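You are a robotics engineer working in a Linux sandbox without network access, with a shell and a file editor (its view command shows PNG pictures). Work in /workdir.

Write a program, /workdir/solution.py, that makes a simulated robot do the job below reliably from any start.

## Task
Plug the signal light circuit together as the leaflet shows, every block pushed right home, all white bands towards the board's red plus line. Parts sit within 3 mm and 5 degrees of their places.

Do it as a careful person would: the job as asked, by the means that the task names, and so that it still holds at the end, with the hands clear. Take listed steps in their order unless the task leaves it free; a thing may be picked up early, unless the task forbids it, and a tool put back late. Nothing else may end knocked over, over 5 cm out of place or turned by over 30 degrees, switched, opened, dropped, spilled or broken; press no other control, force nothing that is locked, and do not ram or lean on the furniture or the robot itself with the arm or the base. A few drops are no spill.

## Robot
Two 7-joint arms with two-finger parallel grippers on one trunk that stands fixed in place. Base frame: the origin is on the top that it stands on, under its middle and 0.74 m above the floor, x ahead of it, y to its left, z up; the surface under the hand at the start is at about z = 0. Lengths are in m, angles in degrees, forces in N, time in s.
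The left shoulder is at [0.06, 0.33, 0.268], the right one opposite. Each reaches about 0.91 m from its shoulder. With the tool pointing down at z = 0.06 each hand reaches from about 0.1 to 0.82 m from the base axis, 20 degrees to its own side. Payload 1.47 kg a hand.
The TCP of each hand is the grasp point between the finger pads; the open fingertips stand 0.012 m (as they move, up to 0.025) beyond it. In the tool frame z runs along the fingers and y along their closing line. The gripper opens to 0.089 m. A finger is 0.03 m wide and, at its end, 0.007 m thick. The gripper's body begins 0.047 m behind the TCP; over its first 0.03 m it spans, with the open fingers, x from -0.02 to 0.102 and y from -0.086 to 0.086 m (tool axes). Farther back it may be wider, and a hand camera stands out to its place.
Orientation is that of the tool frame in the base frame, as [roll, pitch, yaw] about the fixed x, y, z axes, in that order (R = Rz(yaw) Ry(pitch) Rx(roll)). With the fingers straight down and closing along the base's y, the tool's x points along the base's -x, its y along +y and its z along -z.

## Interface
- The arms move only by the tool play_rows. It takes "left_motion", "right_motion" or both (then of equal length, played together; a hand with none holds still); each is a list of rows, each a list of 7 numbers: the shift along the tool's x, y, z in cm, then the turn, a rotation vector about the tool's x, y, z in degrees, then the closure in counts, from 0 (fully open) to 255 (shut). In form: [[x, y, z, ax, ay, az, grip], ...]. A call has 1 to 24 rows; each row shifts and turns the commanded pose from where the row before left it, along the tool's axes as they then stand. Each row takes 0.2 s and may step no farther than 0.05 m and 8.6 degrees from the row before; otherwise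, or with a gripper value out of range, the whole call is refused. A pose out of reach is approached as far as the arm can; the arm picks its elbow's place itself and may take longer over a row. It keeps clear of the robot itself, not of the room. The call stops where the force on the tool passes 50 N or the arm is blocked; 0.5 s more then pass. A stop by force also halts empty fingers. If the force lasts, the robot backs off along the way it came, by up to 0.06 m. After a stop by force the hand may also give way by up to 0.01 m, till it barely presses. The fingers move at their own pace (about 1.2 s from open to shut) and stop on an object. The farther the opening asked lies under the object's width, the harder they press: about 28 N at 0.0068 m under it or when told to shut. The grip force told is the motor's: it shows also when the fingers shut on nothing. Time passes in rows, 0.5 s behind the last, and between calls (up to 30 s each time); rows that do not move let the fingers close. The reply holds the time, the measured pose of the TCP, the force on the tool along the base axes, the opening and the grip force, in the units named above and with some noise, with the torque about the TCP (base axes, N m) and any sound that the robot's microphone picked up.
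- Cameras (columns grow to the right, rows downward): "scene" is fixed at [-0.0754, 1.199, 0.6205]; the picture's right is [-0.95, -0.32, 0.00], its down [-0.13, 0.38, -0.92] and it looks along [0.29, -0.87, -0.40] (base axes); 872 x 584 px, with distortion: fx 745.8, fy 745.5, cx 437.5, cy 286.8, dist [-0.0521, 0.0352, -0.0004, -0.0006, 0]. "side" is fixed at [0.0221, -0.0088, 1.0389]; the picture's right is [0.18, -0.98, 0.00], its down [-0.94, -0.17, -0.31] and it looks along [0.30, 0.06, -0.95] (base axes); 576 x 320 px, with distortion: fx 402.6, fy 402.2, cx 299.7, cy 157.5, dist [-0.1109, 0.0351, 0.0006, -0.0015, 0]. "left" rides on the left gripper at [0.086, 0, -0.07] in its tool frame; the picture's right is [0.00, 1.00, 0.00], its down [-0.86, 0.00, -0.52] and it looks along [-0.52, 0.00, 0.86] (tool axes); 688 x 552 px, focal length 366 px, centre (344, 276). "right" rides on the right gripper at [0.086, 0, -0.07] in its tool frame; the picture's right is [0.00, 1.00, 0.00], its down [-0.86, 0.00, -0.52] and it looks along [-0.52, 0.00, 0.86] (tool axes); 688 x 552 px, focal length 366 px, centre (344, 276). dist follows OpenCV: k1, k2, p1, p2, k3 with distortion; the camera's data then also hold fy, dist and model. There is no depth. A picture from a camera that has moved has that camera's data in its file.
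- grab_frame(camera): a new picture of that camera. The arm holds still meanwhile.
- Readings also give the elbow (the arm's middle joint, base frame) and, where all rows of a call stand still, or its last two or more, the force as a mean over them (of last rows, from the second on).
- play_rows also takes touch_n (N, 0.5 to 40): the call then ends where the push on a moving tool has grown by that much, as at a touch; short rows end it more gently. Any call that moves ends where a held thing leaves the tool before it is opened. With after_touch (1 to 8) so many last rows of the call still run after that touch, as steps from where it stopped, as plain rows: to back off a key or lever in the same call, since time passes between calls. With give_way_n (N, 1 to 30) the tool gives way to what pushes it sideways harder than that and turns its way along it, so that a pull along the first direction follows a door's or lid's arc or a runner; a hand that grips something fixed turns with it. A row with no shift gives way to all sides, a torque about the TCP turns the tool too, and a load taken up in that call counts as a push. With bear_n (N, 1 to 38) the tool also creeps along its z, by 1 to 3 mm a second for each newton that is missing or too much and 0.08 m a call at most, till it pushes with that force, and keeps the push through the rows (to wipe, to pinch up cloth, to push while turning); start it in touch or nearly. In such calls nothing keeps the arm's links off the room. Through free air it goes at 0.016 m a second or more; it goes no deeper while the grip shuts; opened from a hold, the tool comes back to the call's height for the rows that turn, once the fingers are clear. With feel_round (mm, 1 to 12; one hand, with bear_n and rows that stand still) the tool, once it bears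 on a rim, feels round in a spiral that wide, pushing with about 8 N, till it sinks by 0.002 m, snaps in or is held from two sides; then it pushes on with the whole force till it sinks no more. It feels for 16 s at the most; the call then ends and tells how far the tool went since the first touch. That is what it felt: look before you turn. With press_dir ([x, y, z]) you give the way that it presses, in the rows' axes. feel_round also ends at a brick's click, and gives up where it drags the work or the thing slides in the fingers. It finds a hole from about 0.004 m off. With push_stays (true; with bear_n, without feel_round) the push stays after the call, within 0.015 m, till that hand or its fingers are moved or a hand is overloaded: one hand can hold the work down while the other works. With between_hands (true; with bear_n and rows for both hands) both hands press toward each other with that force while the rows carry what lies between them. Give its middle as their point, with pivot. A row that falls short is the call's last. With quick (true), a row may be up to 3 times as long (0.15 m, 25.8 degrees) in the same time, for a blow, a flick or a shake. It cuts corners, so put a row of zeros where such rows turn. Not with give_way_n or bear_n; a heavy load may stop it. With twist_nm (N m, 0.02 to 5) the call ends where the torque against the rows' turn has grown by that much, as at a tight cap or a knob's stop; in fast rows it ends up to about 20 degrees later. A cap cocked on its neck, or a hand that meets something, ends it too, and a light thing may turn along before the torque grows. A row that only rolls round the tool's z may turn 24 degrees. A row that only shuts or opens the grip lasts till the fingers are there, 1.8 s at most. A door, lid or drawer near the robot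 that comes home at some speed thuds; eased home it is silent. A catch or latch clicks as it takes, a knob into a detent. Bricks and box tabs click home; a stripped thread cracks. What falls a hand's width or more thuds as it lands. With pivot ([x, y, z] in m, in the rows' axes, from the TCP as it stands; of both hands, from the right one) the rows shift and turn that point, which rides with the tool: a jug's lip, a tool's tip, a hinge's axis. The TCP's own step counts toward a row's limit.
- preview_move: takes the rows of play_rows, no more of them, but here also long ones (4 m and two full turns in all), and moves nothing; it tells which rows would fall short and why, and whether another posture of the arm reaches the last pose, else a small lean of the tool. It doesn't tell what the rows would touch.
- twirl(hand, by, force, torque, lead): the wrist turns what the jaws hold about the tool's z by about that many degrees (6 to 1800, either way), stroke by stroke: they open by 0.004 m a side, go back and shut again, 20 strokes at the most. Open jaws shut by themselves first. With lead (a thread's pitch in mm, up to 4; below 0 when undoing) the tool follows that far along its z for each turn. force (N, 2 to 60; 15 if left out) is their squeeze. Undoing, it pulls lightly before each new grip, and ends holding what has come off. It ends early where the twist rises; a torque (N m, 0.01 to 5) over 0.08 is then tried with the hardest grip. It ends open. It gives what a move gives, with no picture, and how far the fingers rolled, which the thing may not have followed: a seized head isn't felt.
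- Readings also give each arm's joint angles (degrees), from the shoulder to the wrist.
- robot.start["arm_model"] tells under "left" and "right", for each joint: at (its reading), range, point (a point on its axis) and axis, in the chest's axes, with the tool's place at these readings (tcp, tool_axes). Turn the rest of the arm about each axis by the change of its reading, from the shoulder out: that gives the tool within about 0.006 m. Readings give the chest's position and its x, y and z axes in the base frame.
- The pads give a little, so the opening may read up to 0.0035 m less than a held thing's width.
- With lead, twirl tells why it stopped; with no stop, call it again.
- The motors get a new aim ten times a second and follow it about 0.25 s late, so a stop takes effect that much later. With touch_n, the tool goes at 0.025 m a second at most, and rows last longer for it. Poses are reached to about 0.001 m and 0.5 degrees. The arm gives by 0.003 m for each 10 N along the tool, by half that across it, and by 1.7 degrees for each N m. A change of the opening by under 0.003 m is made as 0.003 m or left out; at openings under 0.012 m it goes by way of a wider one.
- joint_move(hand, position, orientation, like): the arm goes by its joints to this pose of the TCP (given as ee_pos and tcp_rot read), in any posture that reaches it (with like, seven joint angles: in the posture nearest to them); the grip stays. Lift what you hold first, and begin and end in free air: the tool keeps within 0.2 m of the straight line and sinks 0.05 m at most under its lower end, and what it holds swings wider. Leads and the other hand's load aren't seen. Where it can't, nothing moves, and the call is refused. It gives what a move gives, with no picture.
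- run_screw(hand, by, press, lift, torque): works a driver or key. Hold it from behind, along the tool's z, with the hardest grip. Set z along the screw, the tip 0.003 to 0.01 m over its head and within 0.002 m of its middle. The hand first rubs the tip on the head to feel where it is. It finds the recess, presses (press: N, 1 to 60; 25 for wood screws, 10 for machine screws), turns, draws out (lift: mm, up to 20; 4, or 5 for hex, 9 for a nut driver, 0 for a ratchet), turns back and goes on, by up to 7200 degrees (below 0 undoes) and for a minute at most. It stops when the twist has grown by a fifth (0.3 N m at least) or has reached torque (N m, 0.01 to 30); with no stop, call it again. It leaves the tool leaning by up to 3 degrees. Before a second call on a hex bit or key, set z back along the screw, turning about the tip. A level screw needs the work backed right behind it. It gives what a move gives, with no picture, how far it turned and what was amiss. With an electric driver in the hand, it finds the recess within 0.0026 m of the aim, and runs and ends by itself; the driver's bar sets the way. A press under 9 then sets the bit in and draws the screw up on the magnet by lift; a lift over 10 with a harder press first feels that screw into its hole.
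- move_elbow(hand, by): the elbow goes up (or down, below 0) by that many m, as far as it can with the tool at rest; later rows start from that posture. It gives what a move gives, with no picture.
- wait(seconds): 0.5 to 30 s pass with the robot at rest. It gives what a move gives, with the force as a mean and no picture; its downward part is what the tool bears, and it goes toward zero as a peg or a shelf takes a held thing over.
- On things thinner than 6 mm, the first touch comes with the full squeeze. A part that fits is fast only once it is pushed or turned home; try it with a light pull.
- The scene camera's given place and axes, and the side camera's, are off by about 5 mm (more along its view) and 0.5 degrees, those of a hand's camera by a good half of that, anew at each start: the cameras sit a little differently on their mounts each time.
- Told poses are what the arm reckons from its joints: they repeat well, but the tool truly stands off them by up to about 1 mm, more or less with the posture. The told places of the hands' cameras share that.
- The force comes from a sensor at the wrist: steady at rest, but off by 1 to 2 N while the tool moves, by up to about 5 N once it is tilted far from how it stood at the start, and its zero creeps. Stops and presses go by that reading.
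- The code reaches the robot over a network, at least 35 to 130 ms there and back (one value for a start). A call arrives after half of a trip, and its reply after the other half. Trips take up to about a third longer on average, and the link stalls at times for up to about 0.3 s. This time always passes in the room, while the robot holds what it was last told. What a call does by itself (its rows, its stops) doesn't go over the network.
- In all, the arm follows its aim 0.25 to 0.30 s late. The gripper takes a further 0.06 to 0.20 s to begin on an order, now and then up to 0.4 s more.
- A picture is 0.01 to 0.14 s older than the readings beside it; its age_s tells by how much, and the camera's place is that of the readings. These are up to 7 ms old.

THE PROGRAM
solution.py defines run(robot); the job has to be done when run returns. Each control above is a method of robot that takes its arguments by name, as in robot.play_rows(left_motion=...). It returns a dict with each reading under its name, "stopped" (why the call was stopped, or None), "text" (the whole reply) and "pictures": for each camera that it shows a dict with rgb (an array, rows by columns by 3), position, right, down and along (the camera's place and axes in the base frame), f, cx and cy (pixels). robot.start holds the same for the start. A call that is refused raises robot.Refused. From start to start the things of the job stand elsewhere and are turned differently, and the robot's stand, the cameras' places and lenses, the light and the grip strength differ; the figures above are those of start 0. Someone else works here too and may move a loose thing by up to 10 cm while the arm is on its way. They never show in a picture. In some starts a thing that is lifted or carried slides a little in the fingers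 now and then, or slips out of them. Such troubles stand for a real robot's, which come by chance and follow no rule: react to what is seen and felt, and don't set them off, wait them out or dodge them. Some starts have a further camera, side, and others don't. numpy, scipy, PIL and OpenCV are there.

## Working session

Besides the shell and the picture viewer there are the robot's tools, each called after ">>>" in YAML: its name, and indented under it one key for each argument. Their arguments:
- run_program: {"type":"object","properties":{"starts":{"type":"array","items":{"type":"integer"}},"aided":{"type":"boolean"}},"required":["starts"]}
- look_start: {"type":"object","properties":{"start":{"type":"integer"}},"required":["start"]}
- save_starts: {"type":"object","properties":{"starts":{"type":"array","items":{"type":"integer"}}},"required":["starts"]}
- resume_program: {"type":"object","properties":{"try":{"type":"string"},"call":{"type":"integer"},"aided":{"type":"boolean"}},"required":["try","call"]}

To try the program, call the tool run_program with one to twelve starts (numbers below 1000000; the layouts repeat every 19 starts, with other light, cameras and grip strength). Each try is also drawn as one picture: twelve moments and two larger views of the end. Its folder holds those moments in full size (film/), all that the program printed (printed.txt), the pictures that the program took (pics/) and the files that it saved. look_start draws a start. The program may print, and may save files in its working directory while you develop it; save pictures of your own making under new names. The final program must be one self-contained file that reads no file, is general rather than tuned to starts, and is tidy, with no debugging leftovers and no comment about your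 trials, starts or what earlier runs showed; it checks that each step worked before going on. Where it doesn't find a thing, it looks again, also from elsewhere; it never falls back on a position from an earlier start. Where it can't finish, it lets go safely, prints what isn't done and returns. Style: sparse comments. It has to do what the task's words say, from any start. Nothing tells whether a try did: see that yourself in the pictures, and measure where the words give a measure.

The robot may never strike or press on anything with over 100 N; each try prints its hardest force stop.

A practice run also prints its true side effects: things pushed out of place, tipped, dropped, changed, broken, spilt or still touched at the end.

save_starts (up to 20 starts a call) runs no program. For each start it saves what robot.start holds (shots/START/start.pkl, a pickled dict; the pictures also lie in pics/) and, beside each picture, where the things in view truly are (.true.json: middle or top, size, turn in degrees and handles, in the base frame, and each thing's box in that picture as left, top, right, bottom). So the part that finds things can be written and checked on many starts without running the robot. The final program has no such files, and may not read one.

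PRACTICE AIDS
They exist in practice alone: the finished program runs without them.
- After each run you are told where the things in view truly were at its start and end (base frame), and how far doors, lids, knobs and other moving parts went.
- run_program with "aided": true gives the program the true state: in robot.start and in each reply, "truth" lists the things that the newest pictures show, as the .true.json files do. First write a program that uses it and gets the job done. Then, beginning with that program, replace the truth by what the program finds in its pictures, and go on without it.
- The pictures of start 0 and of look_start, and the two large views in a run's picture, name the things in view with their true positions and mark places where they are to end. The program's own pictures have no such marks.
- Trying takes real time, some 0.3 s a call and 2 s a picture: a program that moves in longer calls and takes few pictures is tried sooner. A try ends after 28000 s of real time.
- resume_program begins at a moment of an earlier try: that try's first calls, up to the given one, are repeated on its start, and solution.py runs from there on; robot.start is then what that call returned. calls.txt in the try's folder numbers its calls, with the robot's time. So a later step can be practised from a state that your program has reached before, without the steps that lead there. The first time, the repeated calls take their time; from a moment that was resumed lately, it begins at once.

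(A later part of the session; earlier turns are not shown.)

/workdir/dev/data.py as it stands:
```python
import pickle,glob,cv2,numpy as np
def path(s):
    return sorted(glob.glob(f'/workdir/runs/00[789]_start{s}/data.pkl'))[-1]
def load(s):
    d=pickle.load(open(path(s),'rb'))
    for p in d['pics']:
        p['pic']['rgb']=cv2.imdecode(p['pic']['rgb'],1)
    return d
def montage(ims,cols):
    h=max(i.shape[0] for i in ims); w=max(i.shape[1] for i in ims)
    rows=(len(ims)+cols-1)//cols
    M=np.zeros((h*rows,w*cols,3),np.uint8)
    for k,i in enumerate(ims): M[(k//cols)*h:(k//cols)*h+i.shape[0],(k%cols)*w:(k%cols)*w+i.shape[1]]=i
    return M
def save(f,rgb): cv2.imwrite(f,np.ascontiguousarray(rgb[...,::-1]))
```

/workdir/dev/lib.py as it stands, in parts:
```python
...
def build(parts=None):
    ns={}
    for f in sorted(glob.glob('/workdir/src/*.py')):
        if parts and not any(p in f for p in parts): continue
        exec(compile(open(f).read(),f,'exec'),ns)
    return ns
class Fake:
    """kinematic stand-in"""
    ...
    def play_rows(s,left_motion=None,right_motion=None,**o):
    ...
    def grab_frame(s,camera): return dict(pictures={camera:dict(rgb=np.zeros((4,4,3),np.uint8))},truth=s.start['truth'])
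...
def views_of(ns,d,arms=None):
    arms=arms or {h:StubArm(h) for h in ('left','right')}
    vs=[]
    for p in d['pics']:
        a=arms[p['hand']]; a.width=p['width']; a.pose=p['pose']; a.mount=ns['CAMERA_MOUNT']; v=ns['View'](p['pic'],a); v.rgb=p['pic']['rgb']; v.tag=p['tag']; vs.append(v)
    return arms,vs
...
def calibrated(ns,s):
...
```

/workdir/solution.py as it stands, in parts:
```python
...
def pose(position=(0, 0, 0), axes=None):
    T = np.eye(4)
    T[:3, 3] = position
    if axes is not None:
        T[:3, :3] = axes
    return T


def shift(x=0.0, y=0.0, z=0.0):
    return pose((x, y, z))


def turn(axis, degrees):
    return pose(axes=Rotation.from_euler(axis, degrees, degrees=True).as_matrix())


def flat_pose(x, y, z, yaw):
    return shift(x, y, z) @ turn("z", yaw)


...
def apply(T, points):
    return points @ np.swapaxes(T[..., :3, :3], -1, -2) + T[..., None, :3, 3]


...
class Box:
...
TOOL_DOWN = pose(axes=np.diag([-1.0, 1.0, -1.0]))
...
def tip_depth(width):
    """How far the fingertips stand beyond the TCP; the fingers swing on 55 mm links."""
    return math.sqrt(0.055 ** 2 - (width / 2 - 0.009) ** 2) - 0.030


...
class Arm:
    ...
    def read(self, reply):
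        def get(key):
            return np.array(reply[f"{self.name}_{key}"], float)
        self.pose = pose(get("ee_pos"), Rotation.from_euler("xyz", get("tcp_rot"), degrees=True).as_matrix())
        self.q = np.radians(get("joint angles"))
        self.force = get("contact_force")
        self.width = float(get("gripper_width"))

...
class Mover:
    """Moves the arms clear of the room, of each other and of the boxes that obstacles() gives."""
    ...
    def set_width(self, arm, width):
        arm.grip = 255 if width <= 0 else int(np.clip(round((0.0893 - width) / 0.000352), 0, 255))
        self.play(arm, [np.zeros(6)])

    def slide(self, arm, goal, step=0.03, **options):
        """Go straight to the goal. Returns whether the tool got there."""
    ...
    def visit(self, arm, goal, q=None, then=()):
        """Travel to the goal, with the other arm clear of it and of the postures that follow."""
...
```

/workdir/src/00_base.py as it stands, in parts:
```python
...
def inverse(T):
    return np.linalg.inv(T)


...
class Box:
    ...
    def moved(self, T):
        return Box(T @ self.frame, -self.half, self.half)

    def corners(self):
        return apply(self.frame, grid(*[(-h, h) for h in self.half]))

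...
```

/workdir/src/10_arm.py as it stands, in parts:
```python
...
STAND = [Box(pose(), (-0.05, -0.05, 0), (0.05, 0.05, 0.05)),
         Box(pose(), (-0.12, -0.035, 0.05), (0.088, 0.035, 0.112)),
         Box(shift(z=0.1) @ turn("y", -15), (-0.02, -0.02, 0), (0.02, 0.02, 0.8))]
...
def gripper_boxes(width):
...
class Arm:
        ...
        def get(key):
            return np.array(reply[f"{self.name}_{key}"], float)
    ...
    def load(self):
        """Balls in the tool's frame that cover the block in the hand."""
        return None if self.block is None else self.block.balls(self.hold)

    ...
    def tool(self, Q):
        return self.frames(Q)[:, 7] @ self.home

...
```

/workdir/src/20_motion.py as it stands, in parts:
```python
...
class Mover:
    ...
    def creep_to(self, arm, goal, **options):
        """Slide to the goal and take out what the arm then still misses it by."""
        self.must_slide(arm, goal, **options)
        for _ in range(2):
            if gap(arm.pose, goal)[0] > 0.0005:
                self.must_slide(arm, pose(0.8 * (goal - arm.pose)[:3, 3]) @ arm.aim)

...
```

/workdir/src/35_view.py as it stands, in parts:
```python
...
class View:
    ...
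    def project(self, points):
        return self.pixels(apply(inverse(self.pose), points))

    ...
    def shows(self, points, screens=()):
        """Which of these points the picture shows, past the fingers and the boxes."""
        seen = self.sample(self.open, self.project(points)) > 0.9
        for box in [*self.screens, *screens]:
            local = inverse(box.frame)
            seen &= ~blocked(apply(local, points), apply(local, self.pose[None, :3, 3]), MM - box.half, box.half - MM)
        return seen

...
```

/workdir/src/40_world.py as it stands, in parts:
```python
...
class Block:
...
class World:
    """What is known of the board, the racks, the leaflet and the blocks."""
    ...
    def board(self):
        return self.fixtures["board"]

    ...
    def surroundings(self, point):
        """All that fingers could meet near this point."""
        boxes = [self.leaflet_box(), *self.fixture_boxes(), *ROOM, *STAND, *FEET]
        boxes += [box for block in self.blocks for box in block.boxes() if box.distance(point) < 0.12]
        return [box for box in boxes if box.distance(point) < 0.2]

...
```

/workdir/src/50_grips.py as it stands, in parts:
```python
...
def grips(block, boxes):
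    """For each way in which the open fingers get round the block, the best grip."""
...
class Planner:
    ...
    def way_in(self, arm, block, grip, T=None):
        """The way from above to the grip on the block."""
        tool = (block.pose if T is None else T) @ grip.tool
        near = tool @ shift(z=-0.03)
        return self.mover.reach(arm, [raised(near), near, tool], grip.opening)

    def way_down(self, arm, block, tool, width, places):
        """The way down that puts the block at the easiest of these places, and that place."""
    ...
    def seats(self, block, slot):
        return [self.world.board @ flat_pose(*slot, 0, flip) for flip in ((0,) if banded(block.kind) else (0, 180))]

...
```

View /tmp/tight.png

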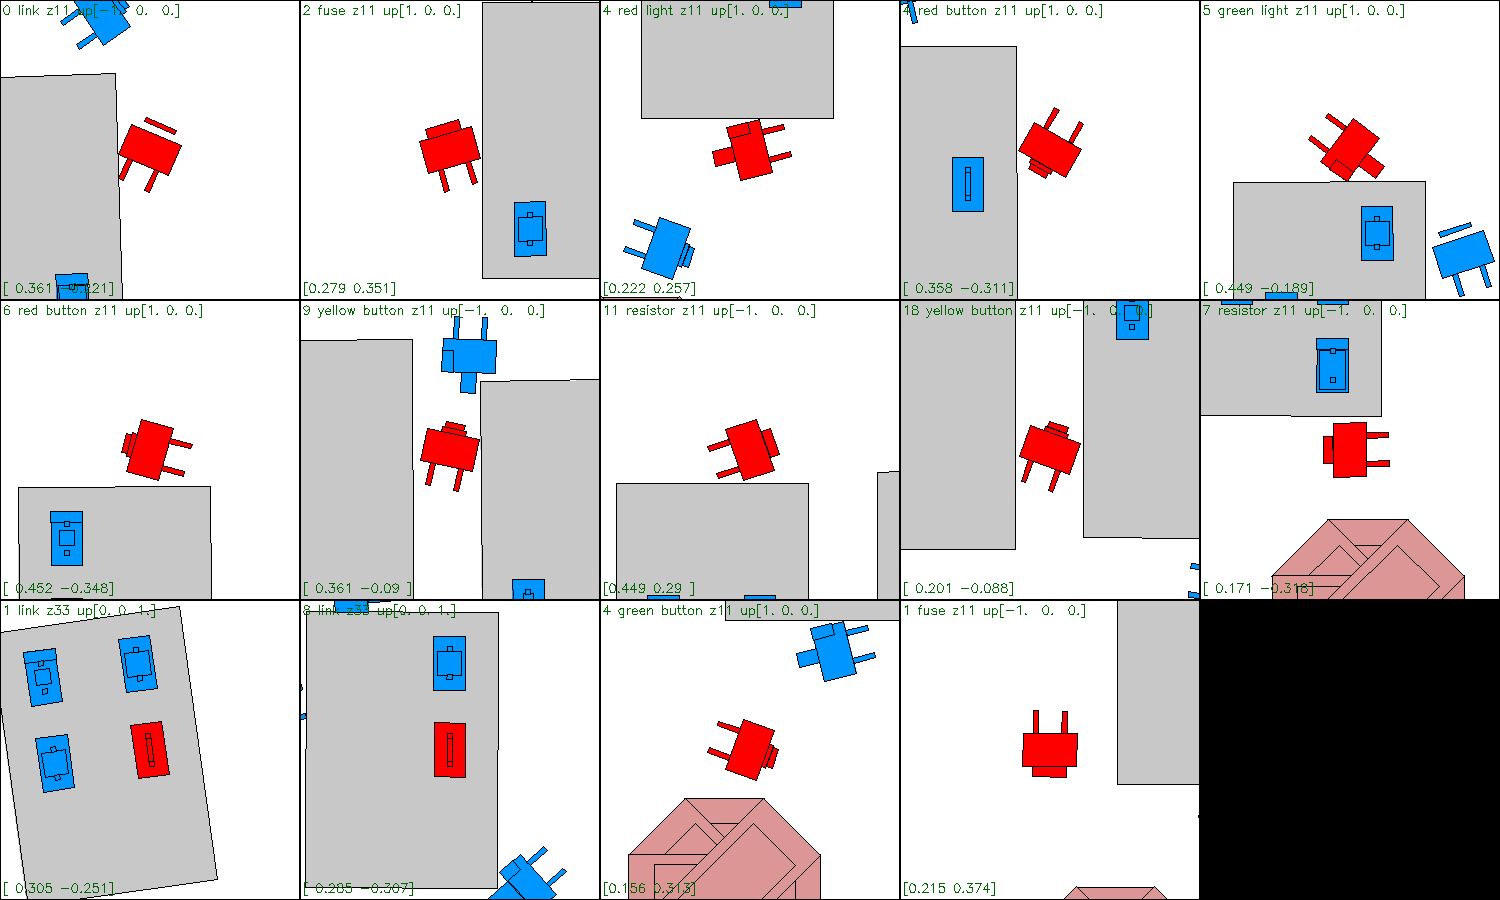

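```bash
cd /workdir && cat > dev/e8.py <<'EOF'

import pickle
def run(robot):
    T={t['name']:t for t in robot.start['truth']}
    l=T['signal circuit leaflet']
    obst=[Box(flat_pose(l['centre'][0],l['centre'][1],0,l['yaw']+90)@shift(-0.0965)@turn('y',30),(0,-0.21,0),(0.1,0.21,0.31))]
    m=Mover(robot,lambda:obst)
    def snap(arm,tag):
        r=robot.grab_frame(camera=arm.name); cv2.imwrite(f'{tag}.png',r['pictures'][arm.name]['rgb'][...,::-1])
        print(tag,[(t['centre'],t['yaw']) for t in r['truth'] if 'link' in t['name']])
    for arm in m.arms.values():
        g=arm.aim.copy(); g[0,3]=min(g[0,3]-0.03,0.33); g[2,3]=min(g[2,3]-0.01,0.25)
        m.slide(arm,g,0.04)
    B=np.array(BPOSE)
    c=apply(B,np.array([[0,0,0.011]]))[0]
    arm=m.arms['right']
    yaw=math.degrees(math.atan2(B[1,1],B[0,1]))
    if abs(yaw)>90: yaw-=180*np.sign(yaw)
    m.set_width(arm,0); print('w',arm.width)
    tip=tip_depth(0)
    g=flat_pose(c[0],c[1]-0.003,0.021+tip,yaw)@TOOL_DOWN
    m.visit(arm,shift(z=0.08)@g); snap(arm,'hover')
    m.creep_to(arm,shift(z=0.006)@g)
    print(m.slide(arm,shift(z=-0.004)@g,0.004,touch_n=3),arm.pose[:3,3],g[:3,3],arm.force)
    a=arm.aim
    print(m.slide(arm,shift(y=-0.03)@a,0.004,bear_n=5),arm.pose[:3,3],arm.force,m.text[-250:]); snap(arm,'drag1')
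    arm.aim=arm.pose
    print(m.slide(arm,arm.aim@turn('z',30),0.004,bear_n=5),arm.pose[:3,3],arm.force); snap(arm,'drag2')
    arm.aim=arm.pose
    print(m.slide(arm,shift(x=-0.04)@arm.aim,0.006,bear_n=5),arm.pose[:3,3],arm.force); snap(arm,'drag3')
    arm.aim=arm.pose
    m.slide(arm,shift(z=0.08)@arm.aim); snap(arm,'end')
    r=robot.play_rows(right_motion=[[0,0,-5,0,0,0,0]]*20); print(r['stopped'],r['text'][-300:])
EOF
python3 - <<'EOF'
import pickle
L=pickle.load(open('/workdir/dev/blocks0.pkl','rb'))
T=[T for k,T,r in L if k=='link'][0]
open('/tmp/bp.py','w').write('\nBPOSE='+repr(T.round(5).tolist())+'\n')
print(T.round(3))
EOF
cat src/00* src/10* src/20* /tmp/bp.py dev/e8.py > solution.py; sed -i '/play_rows(right_motion=\[\[0,0,-5/d' solution.py; python3 -c "import ast;ast.parse(open('/workdir/solution.py').read())"
```

```text
[[ 0.     0.404  0.915  0.351]
 [-0.     0.915 -0.404 -0.217]
 [-1.     0.     0.     0.011]
 [ 0.     0.     0.     1.   ]]
```

>>> run_program:
  starts: [0]
  aided: true

```text
start 0: the program ran to its end; ended at 21 s after 15 calls; force stops 0; side effects: none; picture: runs/013_start0/film.png
truly, at the start (base frame, m): plug-in board middle [0.365, 0.12, 0.014], turned -94.0 degrees; battery block middle [0.261, -0.17, 0.047], turned -89.0 degrees; fuse block middle [0.335, 0.397, 0.029], turned -90.0 degrees; link block middle [0.358, -0.22, 0.011], turned 110.0 degrees; green button block middle [0.277, 0.397, 0.029], turned -90.0 degrees; resistor block middle [0.393, 0.333, 0.029], turned -90.0 degrees; green light block middle [0.376, -0.104, 0.033], turned -89.0 degrees; red button block middle [0.45, -0.186, 0.011], turned -55.0 degrees; resistor block middle [0.23, -0.041, 0.011], turned -129.0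 degrees; red light block middle [0.212, 0.338, 0.011], turned -117.0 degrees; yellow button block middle [0.318, -0.105, 0.029], turned -89.0 degrees; resistor block middle [0.335, 0.333, 0.029], turned -90.0 degrees; yellow light block middle [0.483, 0.402, 0.011], turned -27.0 degrees; black block rack middle [0.335, 0.365, 0.011], turned -90.0 degrees; signal circuit leaflet middle [0.598, 0.066, 0.133], turned -92.0 degrees; blue block rack middle [0.318, -0.137, 0.011], turned -89.0 degrees
truly, at the end (base frame, m): plug-in board middle [0.365, 0.12, 0.014], turned -94.0 degrees; battery block middle [0.261, -0.17, 0.047], turned -89.0 degrees; fuse block middle [0.335, 0.397, 0.029], turned -90.0 degrees; link block middle [0.335, -0.247, 0.011], turned 130.0 degrees; green button block middle [0.277, 0.397, 0.029], turned -90.0 degrees; resistor block middle [0.393, 0.333, 0.029], turned -90.0 degrees; green light block middle [0.376, -0.104, 0.033], turned -89.0 degrees; red button block middle [0.45, -0.186, 0.011], turned -55.0 degrees; resistor block middle [0.23, -0.041, 0.011], turned -129.0 degrees; red light block middle [0.212, 0.338, 0.011], turned -117.0 degrees; yellow button block middle [0.318, -0.105, 0.029], turned -89.0 degrees; resistor block middle [0.335, 0.333, 0.029], turned -90.0 degrees; yellow light block middle [0.483, 0.402, 0.011], turned -27.0 degrees; blue block rack middle [0.318, -0.137, 0.011], turned -89.0 degrees; black block rack middle [0.335, 0.365, 0.011], turned -90.0 degrees; tape measure middle [0.65, -0.38, 0.033], turned -70.0 degrees
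w 0.0
hover [([0.358, -0.22, 0.011], 110.0)]
False [ 0.3611 -0.2237  0.0453] [ 0.36112357 -0.22414136  0.04525864] [-0.1  0.1  0.5]
True [ 0.3626 -0.2532  0.0452] [0.2 1.3 4.5] 4.2, -7.2, 0.1, 161.0, 0.0, 26.1, 127.9]
right_elbow: [0.0751, -0.326, 0.565]
right joints allow a turn about the tool's z of: [50.0, -310.0]
chest position: [0.0, 0.0002, 0.2683]
chest axes: [[1.0, 0.0, 0.0001], [0.0, 1.0, 0.0], [-0.0001, 0.0, 1.0]]
drag1 [([0.36, -0.248, 0.01], -90.0)]
True [ 0.3621 -0.2533  0.0452] [-0.1  1.4  4.3]
drag2 [([0.363, -0.248, 0.01], -143.0)]
True [ 0.3216 -0.2536  0.0454] [ 1.5 -0.5  5.4]
drag3 [([0.336, -0.247, 0.011], 140.0)]
end [([0.335, -0.247, 0.011], 130.0)]
```

```bash
cd /workdir && python3 - <<'EOF'
import cv2,numpy as np
ims=[cv2.imread(f'runs/013_start0/{t}.png') for t in ('hover','drag1','drag2','drag3','end')]
ims=[i[100:520,130:560] for i in ims]
cv2.imwrite('/tmp/m.png',np.vstack([np.hstack(ims[:3]),np.hstack(ims[3:]+[ims[0]*0])]))
EOF
cat runs/013_start0/calls.txt | cut -c1-200
```

```text
1 1.2 s play_rows
2 2.6 s play_rows
3 4.7 s play_rows
4 10.7 s joint_move
5 10.8 s grab_frame
6 12.0 s play_rows
7 13.4 s play_rows
8 15.6 s play_rows
9 15.7 s grab_frame
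10 17.1 s play_rows
11 17.2 s grab_frame
12 19.3 s play_rows
13 19.4 s grab_frame
14 20.6 s play_rows
15 20.7 s grab_frame
```

View /tmp/m.png

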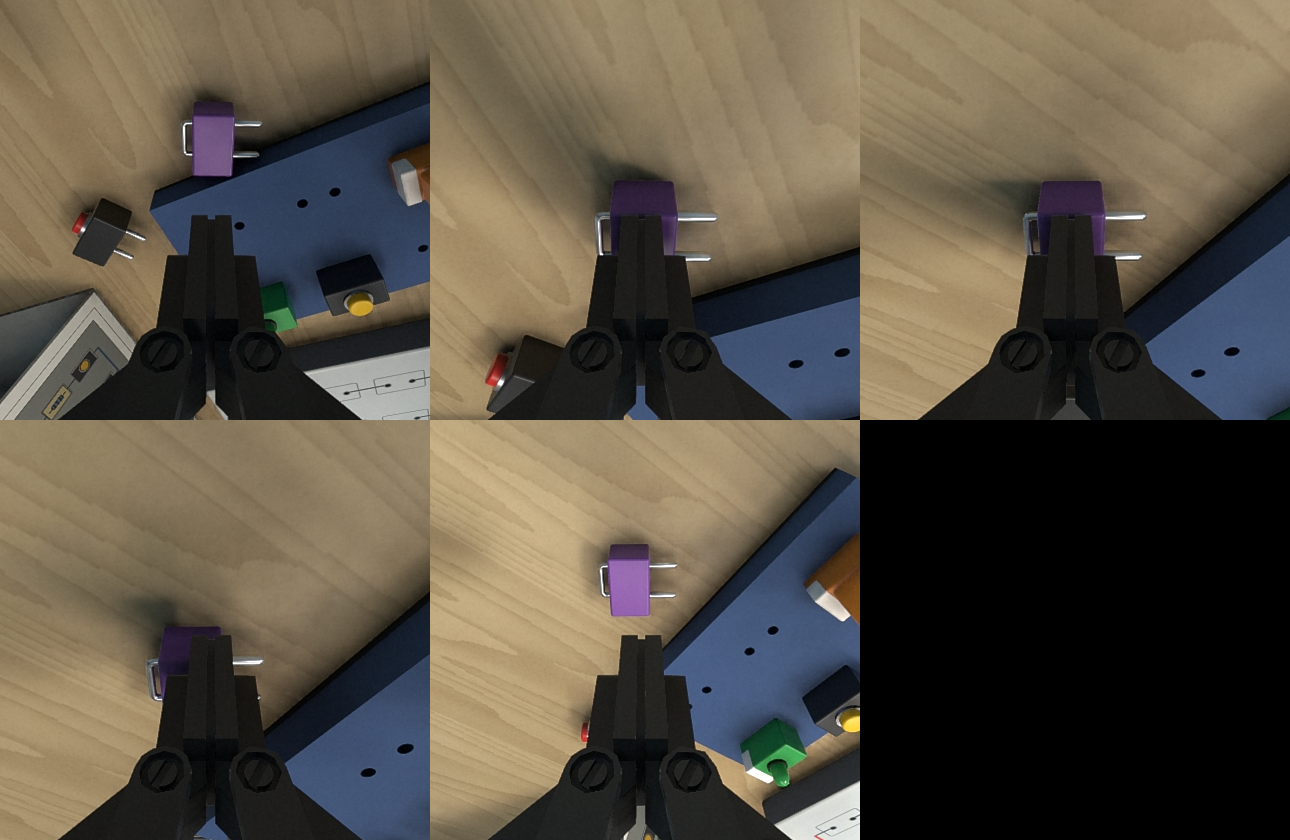

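```bash
cd /workdir && cat > dev/t_dbg.py <<'EOF'
import sys,time; sys.path.insert(0,'/workdir/dev')
from lib import *
np.set_printoptions(linewidth=200,precision=3,suppress=True)
ns=build(); globals().update(ns)
s=int(sys.argv[1]); want=sys.argv[2]
w=World(); _,w.fixtures,w.leaflet=pickle.load(open(f'/tmp/calib{s}.pkl','rb'))
w.blocks=[Block(k,T) for k,T,r in pickle.load(open(f'/workdir/dev/blocks{s}.pkl','rb'))]
m=Mover(Fake(s),w.obstacles); P=Planner(m,w)
for kind,*slot in CIRCUIT:
    bs=[b for b in w.blocks if b.kind==kind and b.slot is None]; b=bs[0]
    if kind==want:
        print('slot',(w.board@shift(*slot))[:3,3],'block',b.middle, w.board[:3,:3].round(2))
        for g in grips(b,w.surroundings(b.middle))[:8]:
            for arm in m.arms.values():
                wi=P.way_in(arm,b,g); wd=P.way_down(arm,b,g.tool,g.width,P.seats(b,slot)) if g.use=='plug' else None
                print(g.use,round(g.cost,2),g.tool[:3,2],g.tool[:3,3],arm.name,wi and round(wi.cost,2),wd and round(wd[0],2))
        break
    b.slot=slot; b.pose=w.board@shift(*slot)
EOF
export OMP_NUM_THREADS=1; python3 dev/t_dbg.py 1 link; python3 dev/t_dbg.py 8 link;  python3 dev/t_dbg.py 0 battery
```

```text
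slot [0.142 0.03  0.028] block [ 0.305 -0.251  0.033] [[ 0.99 -0.16  0.  ]
 [ 0.16  0.99  0.  ]
 [ 0.    0.    1.  ]]
plug 0.4 [ 0. -0. -1.] [0.    0.    0.029] left 0.18 None
plug 0.4 [ 0. -0. -1.] [0.    0.    0.029] right 0.46 None
plug 0.4 [ 0. -0. -1.] [0.    0.    0.029] left 0.26 None
plug 0.4 [ 0. -0. -1.] [0.    0.    0.029] right 0.33 None
plug 0.7 [ 0.     0.259 -0.966] [ 0.    -0.006  0.033] left 0.24 None
plug 0.7 [ 0.     0.259 -0.966] [ 0.    -0.006  0.033] right 0.54 None
plug 0.7 [ 0.     0.259 -0.966] [ 0.    -0.006  0.033] left 0.31 None
plug 0.7 [ 0.     0.259 -0.966] [ 0.    -0.006  0.033] right 0.1 None
plug 0.7 [ 0.    -0.259 -0.966] [0.    0.006 0.033] left 0.19 None
plug 0.7 [ 0.    -0.259 -0.966] [0.    0.006 0.033] right None None
plug 0.7 [ 0.    -0.259 -0.966] [0.    0.006 0.033] left 0.27 None
plug 0.7 [ 0.    -0.259 -0.966] [0.    0.006 0.033] right None None
plug 1.31 [ 0.     0.5   -0.866] [ 0.    -0.013  0.033] left 0.37 None
plug 1.31 [ 0.     0.5   -0.866] [ 0.    -0.013  0.033] right 2.25 None
plug 1.31 [ 0.     0.5   -0.866] [ 0.    -0.013  0.033] left 0.42 None
plug 1.31 [ 0.     0.5   -0.866] [ 0.    -0.013  0.033] right 0.08 None
slot [0.141 0.027 0.028] block [ 0.285 -0.307  0.033] [[ 0.97 -0.25  0.  ]
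 [ 0.25  0.97  0.  ]
 [ 0.    0.    1.  ]]
plug 0.4 [ 0. -0. -1.] [0.    0.    0.029] left 0.27 None
plug 0.4 [ 0. -0. -1.] [0.    0.    0.029] right 0.77 None
plug 0.4 [ 0. -0. -1.] [0.    0.    0.029] left 0.35 None
plug 0.4 [ 0. -0. -1.] [0.    0.    0.029] right 0.59 None
plug 0.7 [ 0.     0.259 -0.966] [ 0.    -0.006  0.033] left 0.4 None
plug 0.7 [ 0.     0.259 -0.966] [ 0.    -0.006  0.033] right 0.56 None
plug 0.7 [ 0.     0.259 -0.966] [ 0.    -0.006  0.033] left 0.47 None
plug 0.7 [ 0.     0.259 -0.966] [ 0.    -0.006  0.033] right 0.13 None
plug 0.7 [ 0.    -0.259 -0.966] [0.    0.006 0.033] left 0.29 None
plug 0.7 [ 0.    -0.259 -0.966] [0.    0.006 0.033] right None None
plug 0.7 [ 0.    -0.259 -0.966] [0.    0.006 0.033] left 0.33 None
plug 0.7 [ 0.    -0.259 -0.966] [0.    0.006 0.033] right None None
plug 1.31 [ 0.     0.5   -0.866] [ 0.    -0.013  0.033] left None None
plug 1.31 [ 0.     0.5   -0.866] [ 0.    -0.013  0.033] right 1.58 None
plug 1.31 [ 0.     0.5   -0.866] [ 0.    -0.013  0.033] left None None
plug 1.31 [ 0.     0.5   -0.866] [ 0.    -0.013  0.033] right 0.08 None
slot [0.319 0.219 0.028] block [ 0.261 -0.17   0.031] [[-0.07  1.    0.  ]
 [-1.   -0.07  0.  ]
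 [ 0.    0.    1.  ]]
plug 0.44 [ 0. -0. -1.] [0.    0.    0.029] left 0.72 0.16
plug 0.44 [ 0. -0. -1.] [0.    0.    0.029] right 0.96 0.19
plug 0.44 [ 0. -0. -1.] [0.    0.    0.029] left 0.79 0.29
plug 0.44 [ 0. -0. -1.] [0.    0.    0.029] right 0.9 0.11
plug 0.82 [ 0.     0.259 -0.966] [ 0.    -0.003  0.032] left 0.75 0.59
plug 0.82 [ 0.     0.259 -0.966] [ 0.    -0.003  0.032] right None 0.21
plug 0.82 [ 0.     0.259 -0.966] [ 0.    -0.003  0.032] left 0.81 0.68
plug 0.82 [ 0.     0.259 -0.966] [ 0.    -0.003  0.032] right 1.58 0.11
plug 0.82 [ 0.    -0.259 -0.966] [0.    0.003 0.032] left 0.76 0.09
plug 0.82 [ 0.    -0.259 -0.966] [0.    0.003 0.032] right 0.74 0.23
plug 0.82 [ 0.    -0.259 -0.966] [0.    0.003 0.032] left 0.84 0.38
plug 0.82 [ 0.    -0.259 -0.966] [0.    0.003 0.032] right 0.7 0.14
plug 1.48 [ 0.    -0.5   -0.866] [0.    0.014 0.034] left 0.78 0.08
plug 1.48 [ 0.    -0.5   -0.866] [0.    0.014 0.034] right 0.65 0.32
plug 1.48 [ 0.    -0.5   -0.866] [0.    0.014 0.034] left 0.87 1.75
plug 1.48 [ 0.    -0.5   -0.866] [0.    0.014 0.034] right 0.77 0.24
```

```bash
cd /workdir && cat > dev/t_stand.py <<'EOF'
import sys; sys.path.insert(0,'/workdir/dev')
from lib import *
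import data,cv2
ns=build(); globals().update(ns)
d,w,arms,vs=calibrated(ns,1)
ims=[]
for v in vs:
    p=np.array([[0.07,0,0.1]])
    if not v.shows(p)[0]: continue
    im=v.rgb.copy()
    for b in STAND[:2]:
        c=b.corners()
        for i in range(8):
            for j in range(i):
                if bin(i^j).count('1')==1:
                    pts=np.linspace(c[i],c[j],30); z=apply(inverse(v.pose),pts)[:,2]
                    for u in v.project(pts[z>0.03]): cv2.circle(im,tuple(int(x) for x in u),1,(255,255,0),-1)
    ims.append(im)
print(len(ims))
data.save('/tmp/m.png',data.montage(ims[:4],2))
EOF
python3 dev/t_stand.py
```

```text
2
```

View /tmp/m.png

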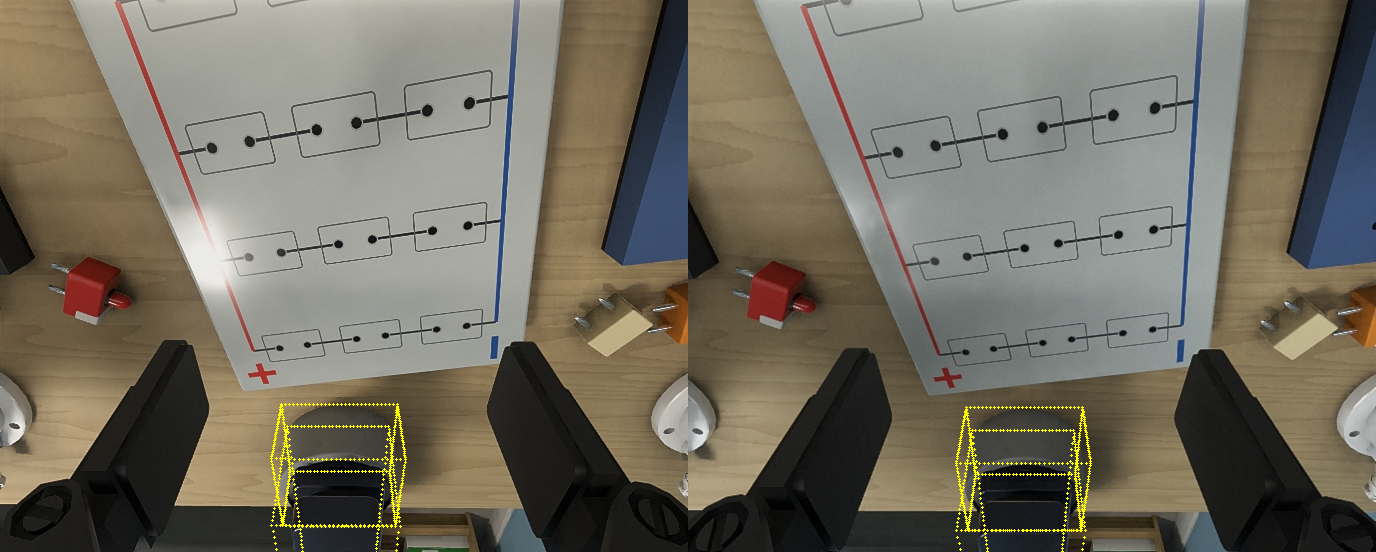

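```bash
cd /workdir && cat > dev/t_stand2.py <<'EOF'
import sys; sys.path.insert(0,'/workdir/dev')
from lib import *
import data,cv2
ns=build(); globals().update(ns)
ims=[]
for s in (1,8):
  st=Fake(s).start
  for cam in ('scene','side'):
    if cam not in st['pictures']: continue
    p=st['pictures'][cam]
    R=np.array([p['right'],p['down'],p['along']]); K=np.array([[p['f'],0,p['cx']],[0,p.get('fy',p['f']),p['cy']],[0,0,1]])
    def pr(X):
        X=(X-np.array(p['position']))@R.T
        return cv2.projectPoints(X,np.zeros(3),np.zeros(3),K,np.array(p.get('dist',np.zeros(5)),float))[0][:,0]
    c0=pr(np.array([[0.03,0,0.08]]))[0].astype(int); sc=5; r=70
    im=cv2.copyMakeBorder(p['rgb'],r,r,r,r,0)[c0[1]:c0[1]+2*r,c0[0]:c0[0]+2*r]
    im=cv2.resize((255*(im/255.)**0.6).astype(np.uint8),None,fx=sc,fy=sc,interpolation=cv2.INTER_CUBIC)
    for b in STAND[:2]:
        c=b.corners()
        for i in range(8):
            for j in range(i):
                if bin(i^j).count('1')==1:
                    for u in pr(np.linspace(c[i],c[j],30)): cv2.circle(im,tuple(int(x) for x in (u-c0+r)*sc),1,(255,255,0),-1)
    ims.append(im)
data.save('/tmp/m.png',data.montage(ims[:4],2))
EOF
python3 dev/t_stand2.py
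```

```text
(no output)
```

View /tmp/m.png

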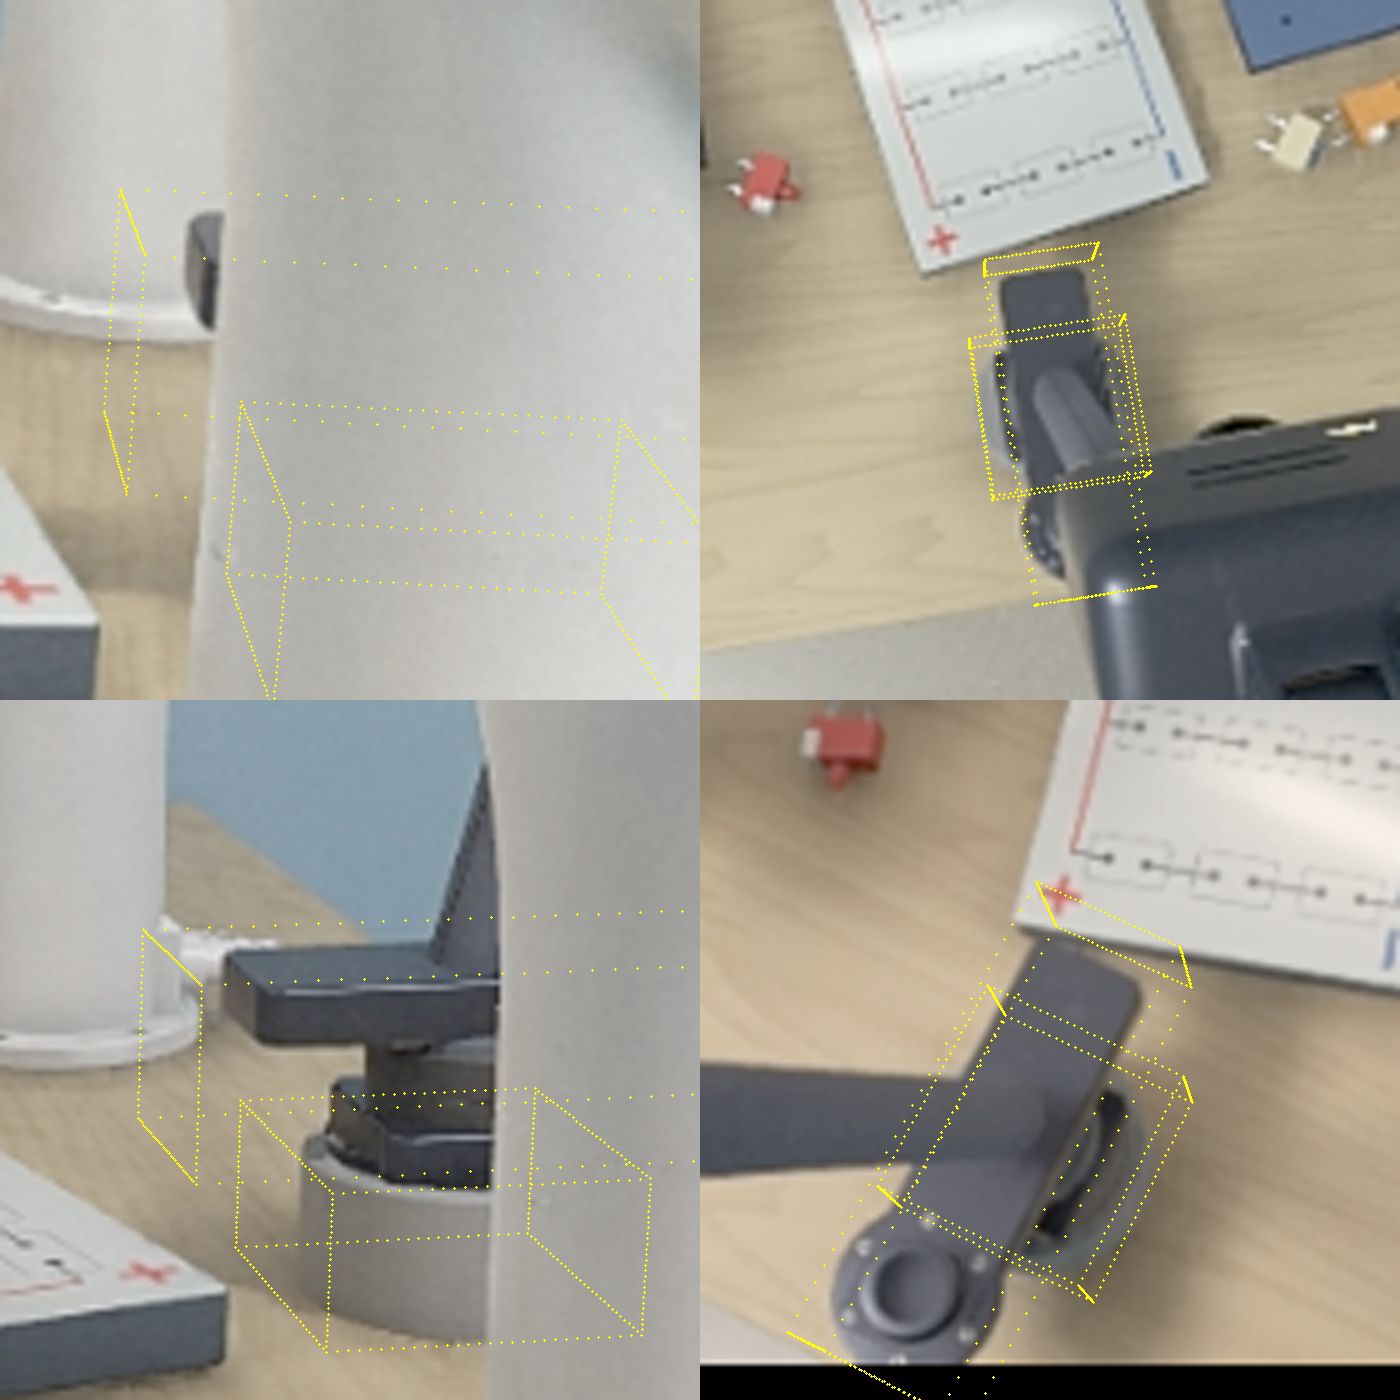

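```bash
cd /workdir && cat > dev/t_stand.py <<'EOF'
import sys; sys.path.insert(0,'/workdir/dev')
from lib import *
import data,cv2
ns=build(); globals().update(ns)
ims=[]
B=[Box(pose(),(-0.1,-0.025,0.085),(0.074,0.025,0.105))]
for s in (1,8,3,5,12):
  d,w,arms,vs=calibrated(ns,s)
  for v in vs:
    p=np.array([[0.07,0,0.1]])
    if not v.shows(p)[0]: continue
    c0=v.project(p)[0].astype(int); sc=3; r=60
    im=cv2.copyMakeBorder(v.rgb,r,r,r,r,0)[c0[1]:c0[1]+2*r,c0[0]:c0[0]+2*r]
    im=cv2.resize((255*(im/255.)**0.5).astype(np.uint8),None,fx=sc,fy=sc,interpolation=cv2.INTER_CUBIC)
    for b in B:
        c=b.corners()
        for i in range(8):
            for j in range(i):
                if bin(i^j).count('1')==1:
                    pts=np.linspace(c[i],c[j],20); z=apply(inverse(v.pose),pts)[:,2]
                    for u in v.project(pts[z>0.03]): cv2.circle(im,tuple(int(x) for x in (u-c0+r+0.5)*sc),1,(255,255,0),-1)
    cv2.putText(im,f'{s} {v.pose[:3,3].round(2)}',(2,14),0,0.45,(0,255,0),1)
    ims.append(im)
print(len(ims))
data.save('/tmp/m.png',data.montage(ims[:12],4))
EOF
python3 dev/t_stand.py
```

```text
4
```

View /tmp/m.png

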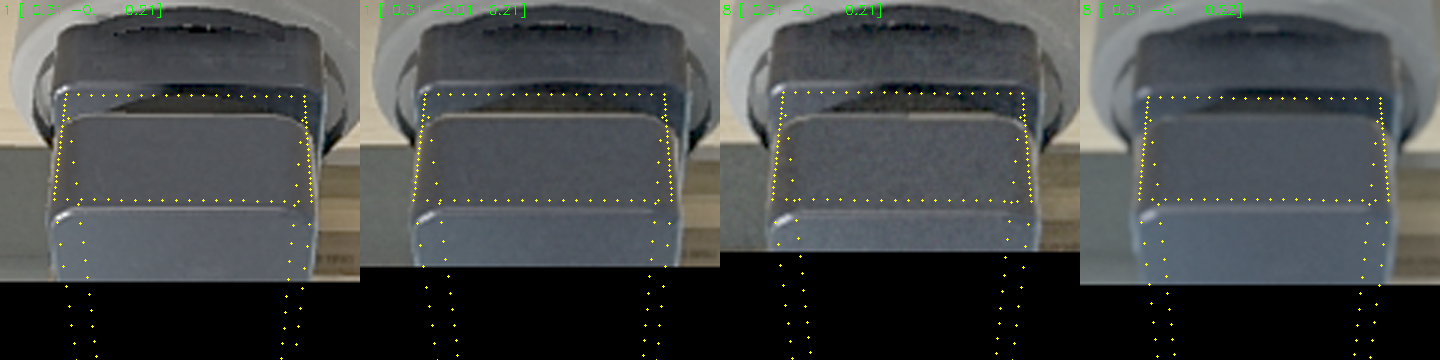

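```bash
cd /workdir && ls runs/012_start3/ && cat > dev/t_grip.py <<'EOF'
import sys; sys.path.insert(0,'/workdir/dev')
from lib import *
import data,cv2
ns=build(); globals().update(ns)
d=pickle.load(open('/workdir/runs/012_start3/data.pkl','rb'))
for p in d['pics']: p['pic']['rgb']=cv2.imdecode(p['pic']['rgb'],1)
P={p['tag']:p for p in d['pics']}
print([(p['tag'],p['hand'],round(p['width'],3)) for p in d['pics']])
arms,_,_=pickle.load(open('/tmp/calib3.pkl','rb'))
ims=[]
for tag,oth in (('taken','taken_g'),('taken_g','taken'),('pre','pre_g'),('pre_g','pre')):
    _,(v,)=views_of(ns,dict(pics=[P[tag]]),arms)
    im=(255*(v.rgb/255.)**0.5).astype(np.uint8)
    for b in gripper_boxes(P[oth]['width']):
        c=b.moved(P[oth]['pose']).corners()
        for i in range(8):
            for j in range(i):
                if bin(i^j).count('1')==1:
                    pts=np.linspace(c[i],c[j],20); z=apply(inverse(v.pose),pts)[:,2]
                    for u in v.project(pts[z>0.03]): cv2.circle(im,tuple(int(x) for x in u),1,(255,255,0),-1)
    ims.append(im)
data.save('/tmp/m.png',data.montage(ims,2))
EOF
python3 dev/t_grip.py
```

```text
both_g.png
calls.txt
data.pkl
down.png
film
film.png
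held.png
hover.png
in0.png
in10.png
in25.png
in45.png
pics
pre.png
pre_g.png
printed.txt
scene.png
scene2.png
solution.py
taken.png
taken_g.png
[('hover', 'left', 0.046), ('down', 'left', 0.046), ('held', 'left', 0.036), ('pre', 'right', 0.037), ('pre_g', 'left', 0.036), ('scene', 'left', 0.036), ('in45', 'right', 0.037), ('in25', 'right', 0.037), ('in10', 'right', 0.037), ('in0', 'right', 0.037), ('both_g', 'left', 0.036), ('scene2', 'left', 0.036), ('taken', 'right', 0.021), ('taken_g', 'left', 0.046)]
```

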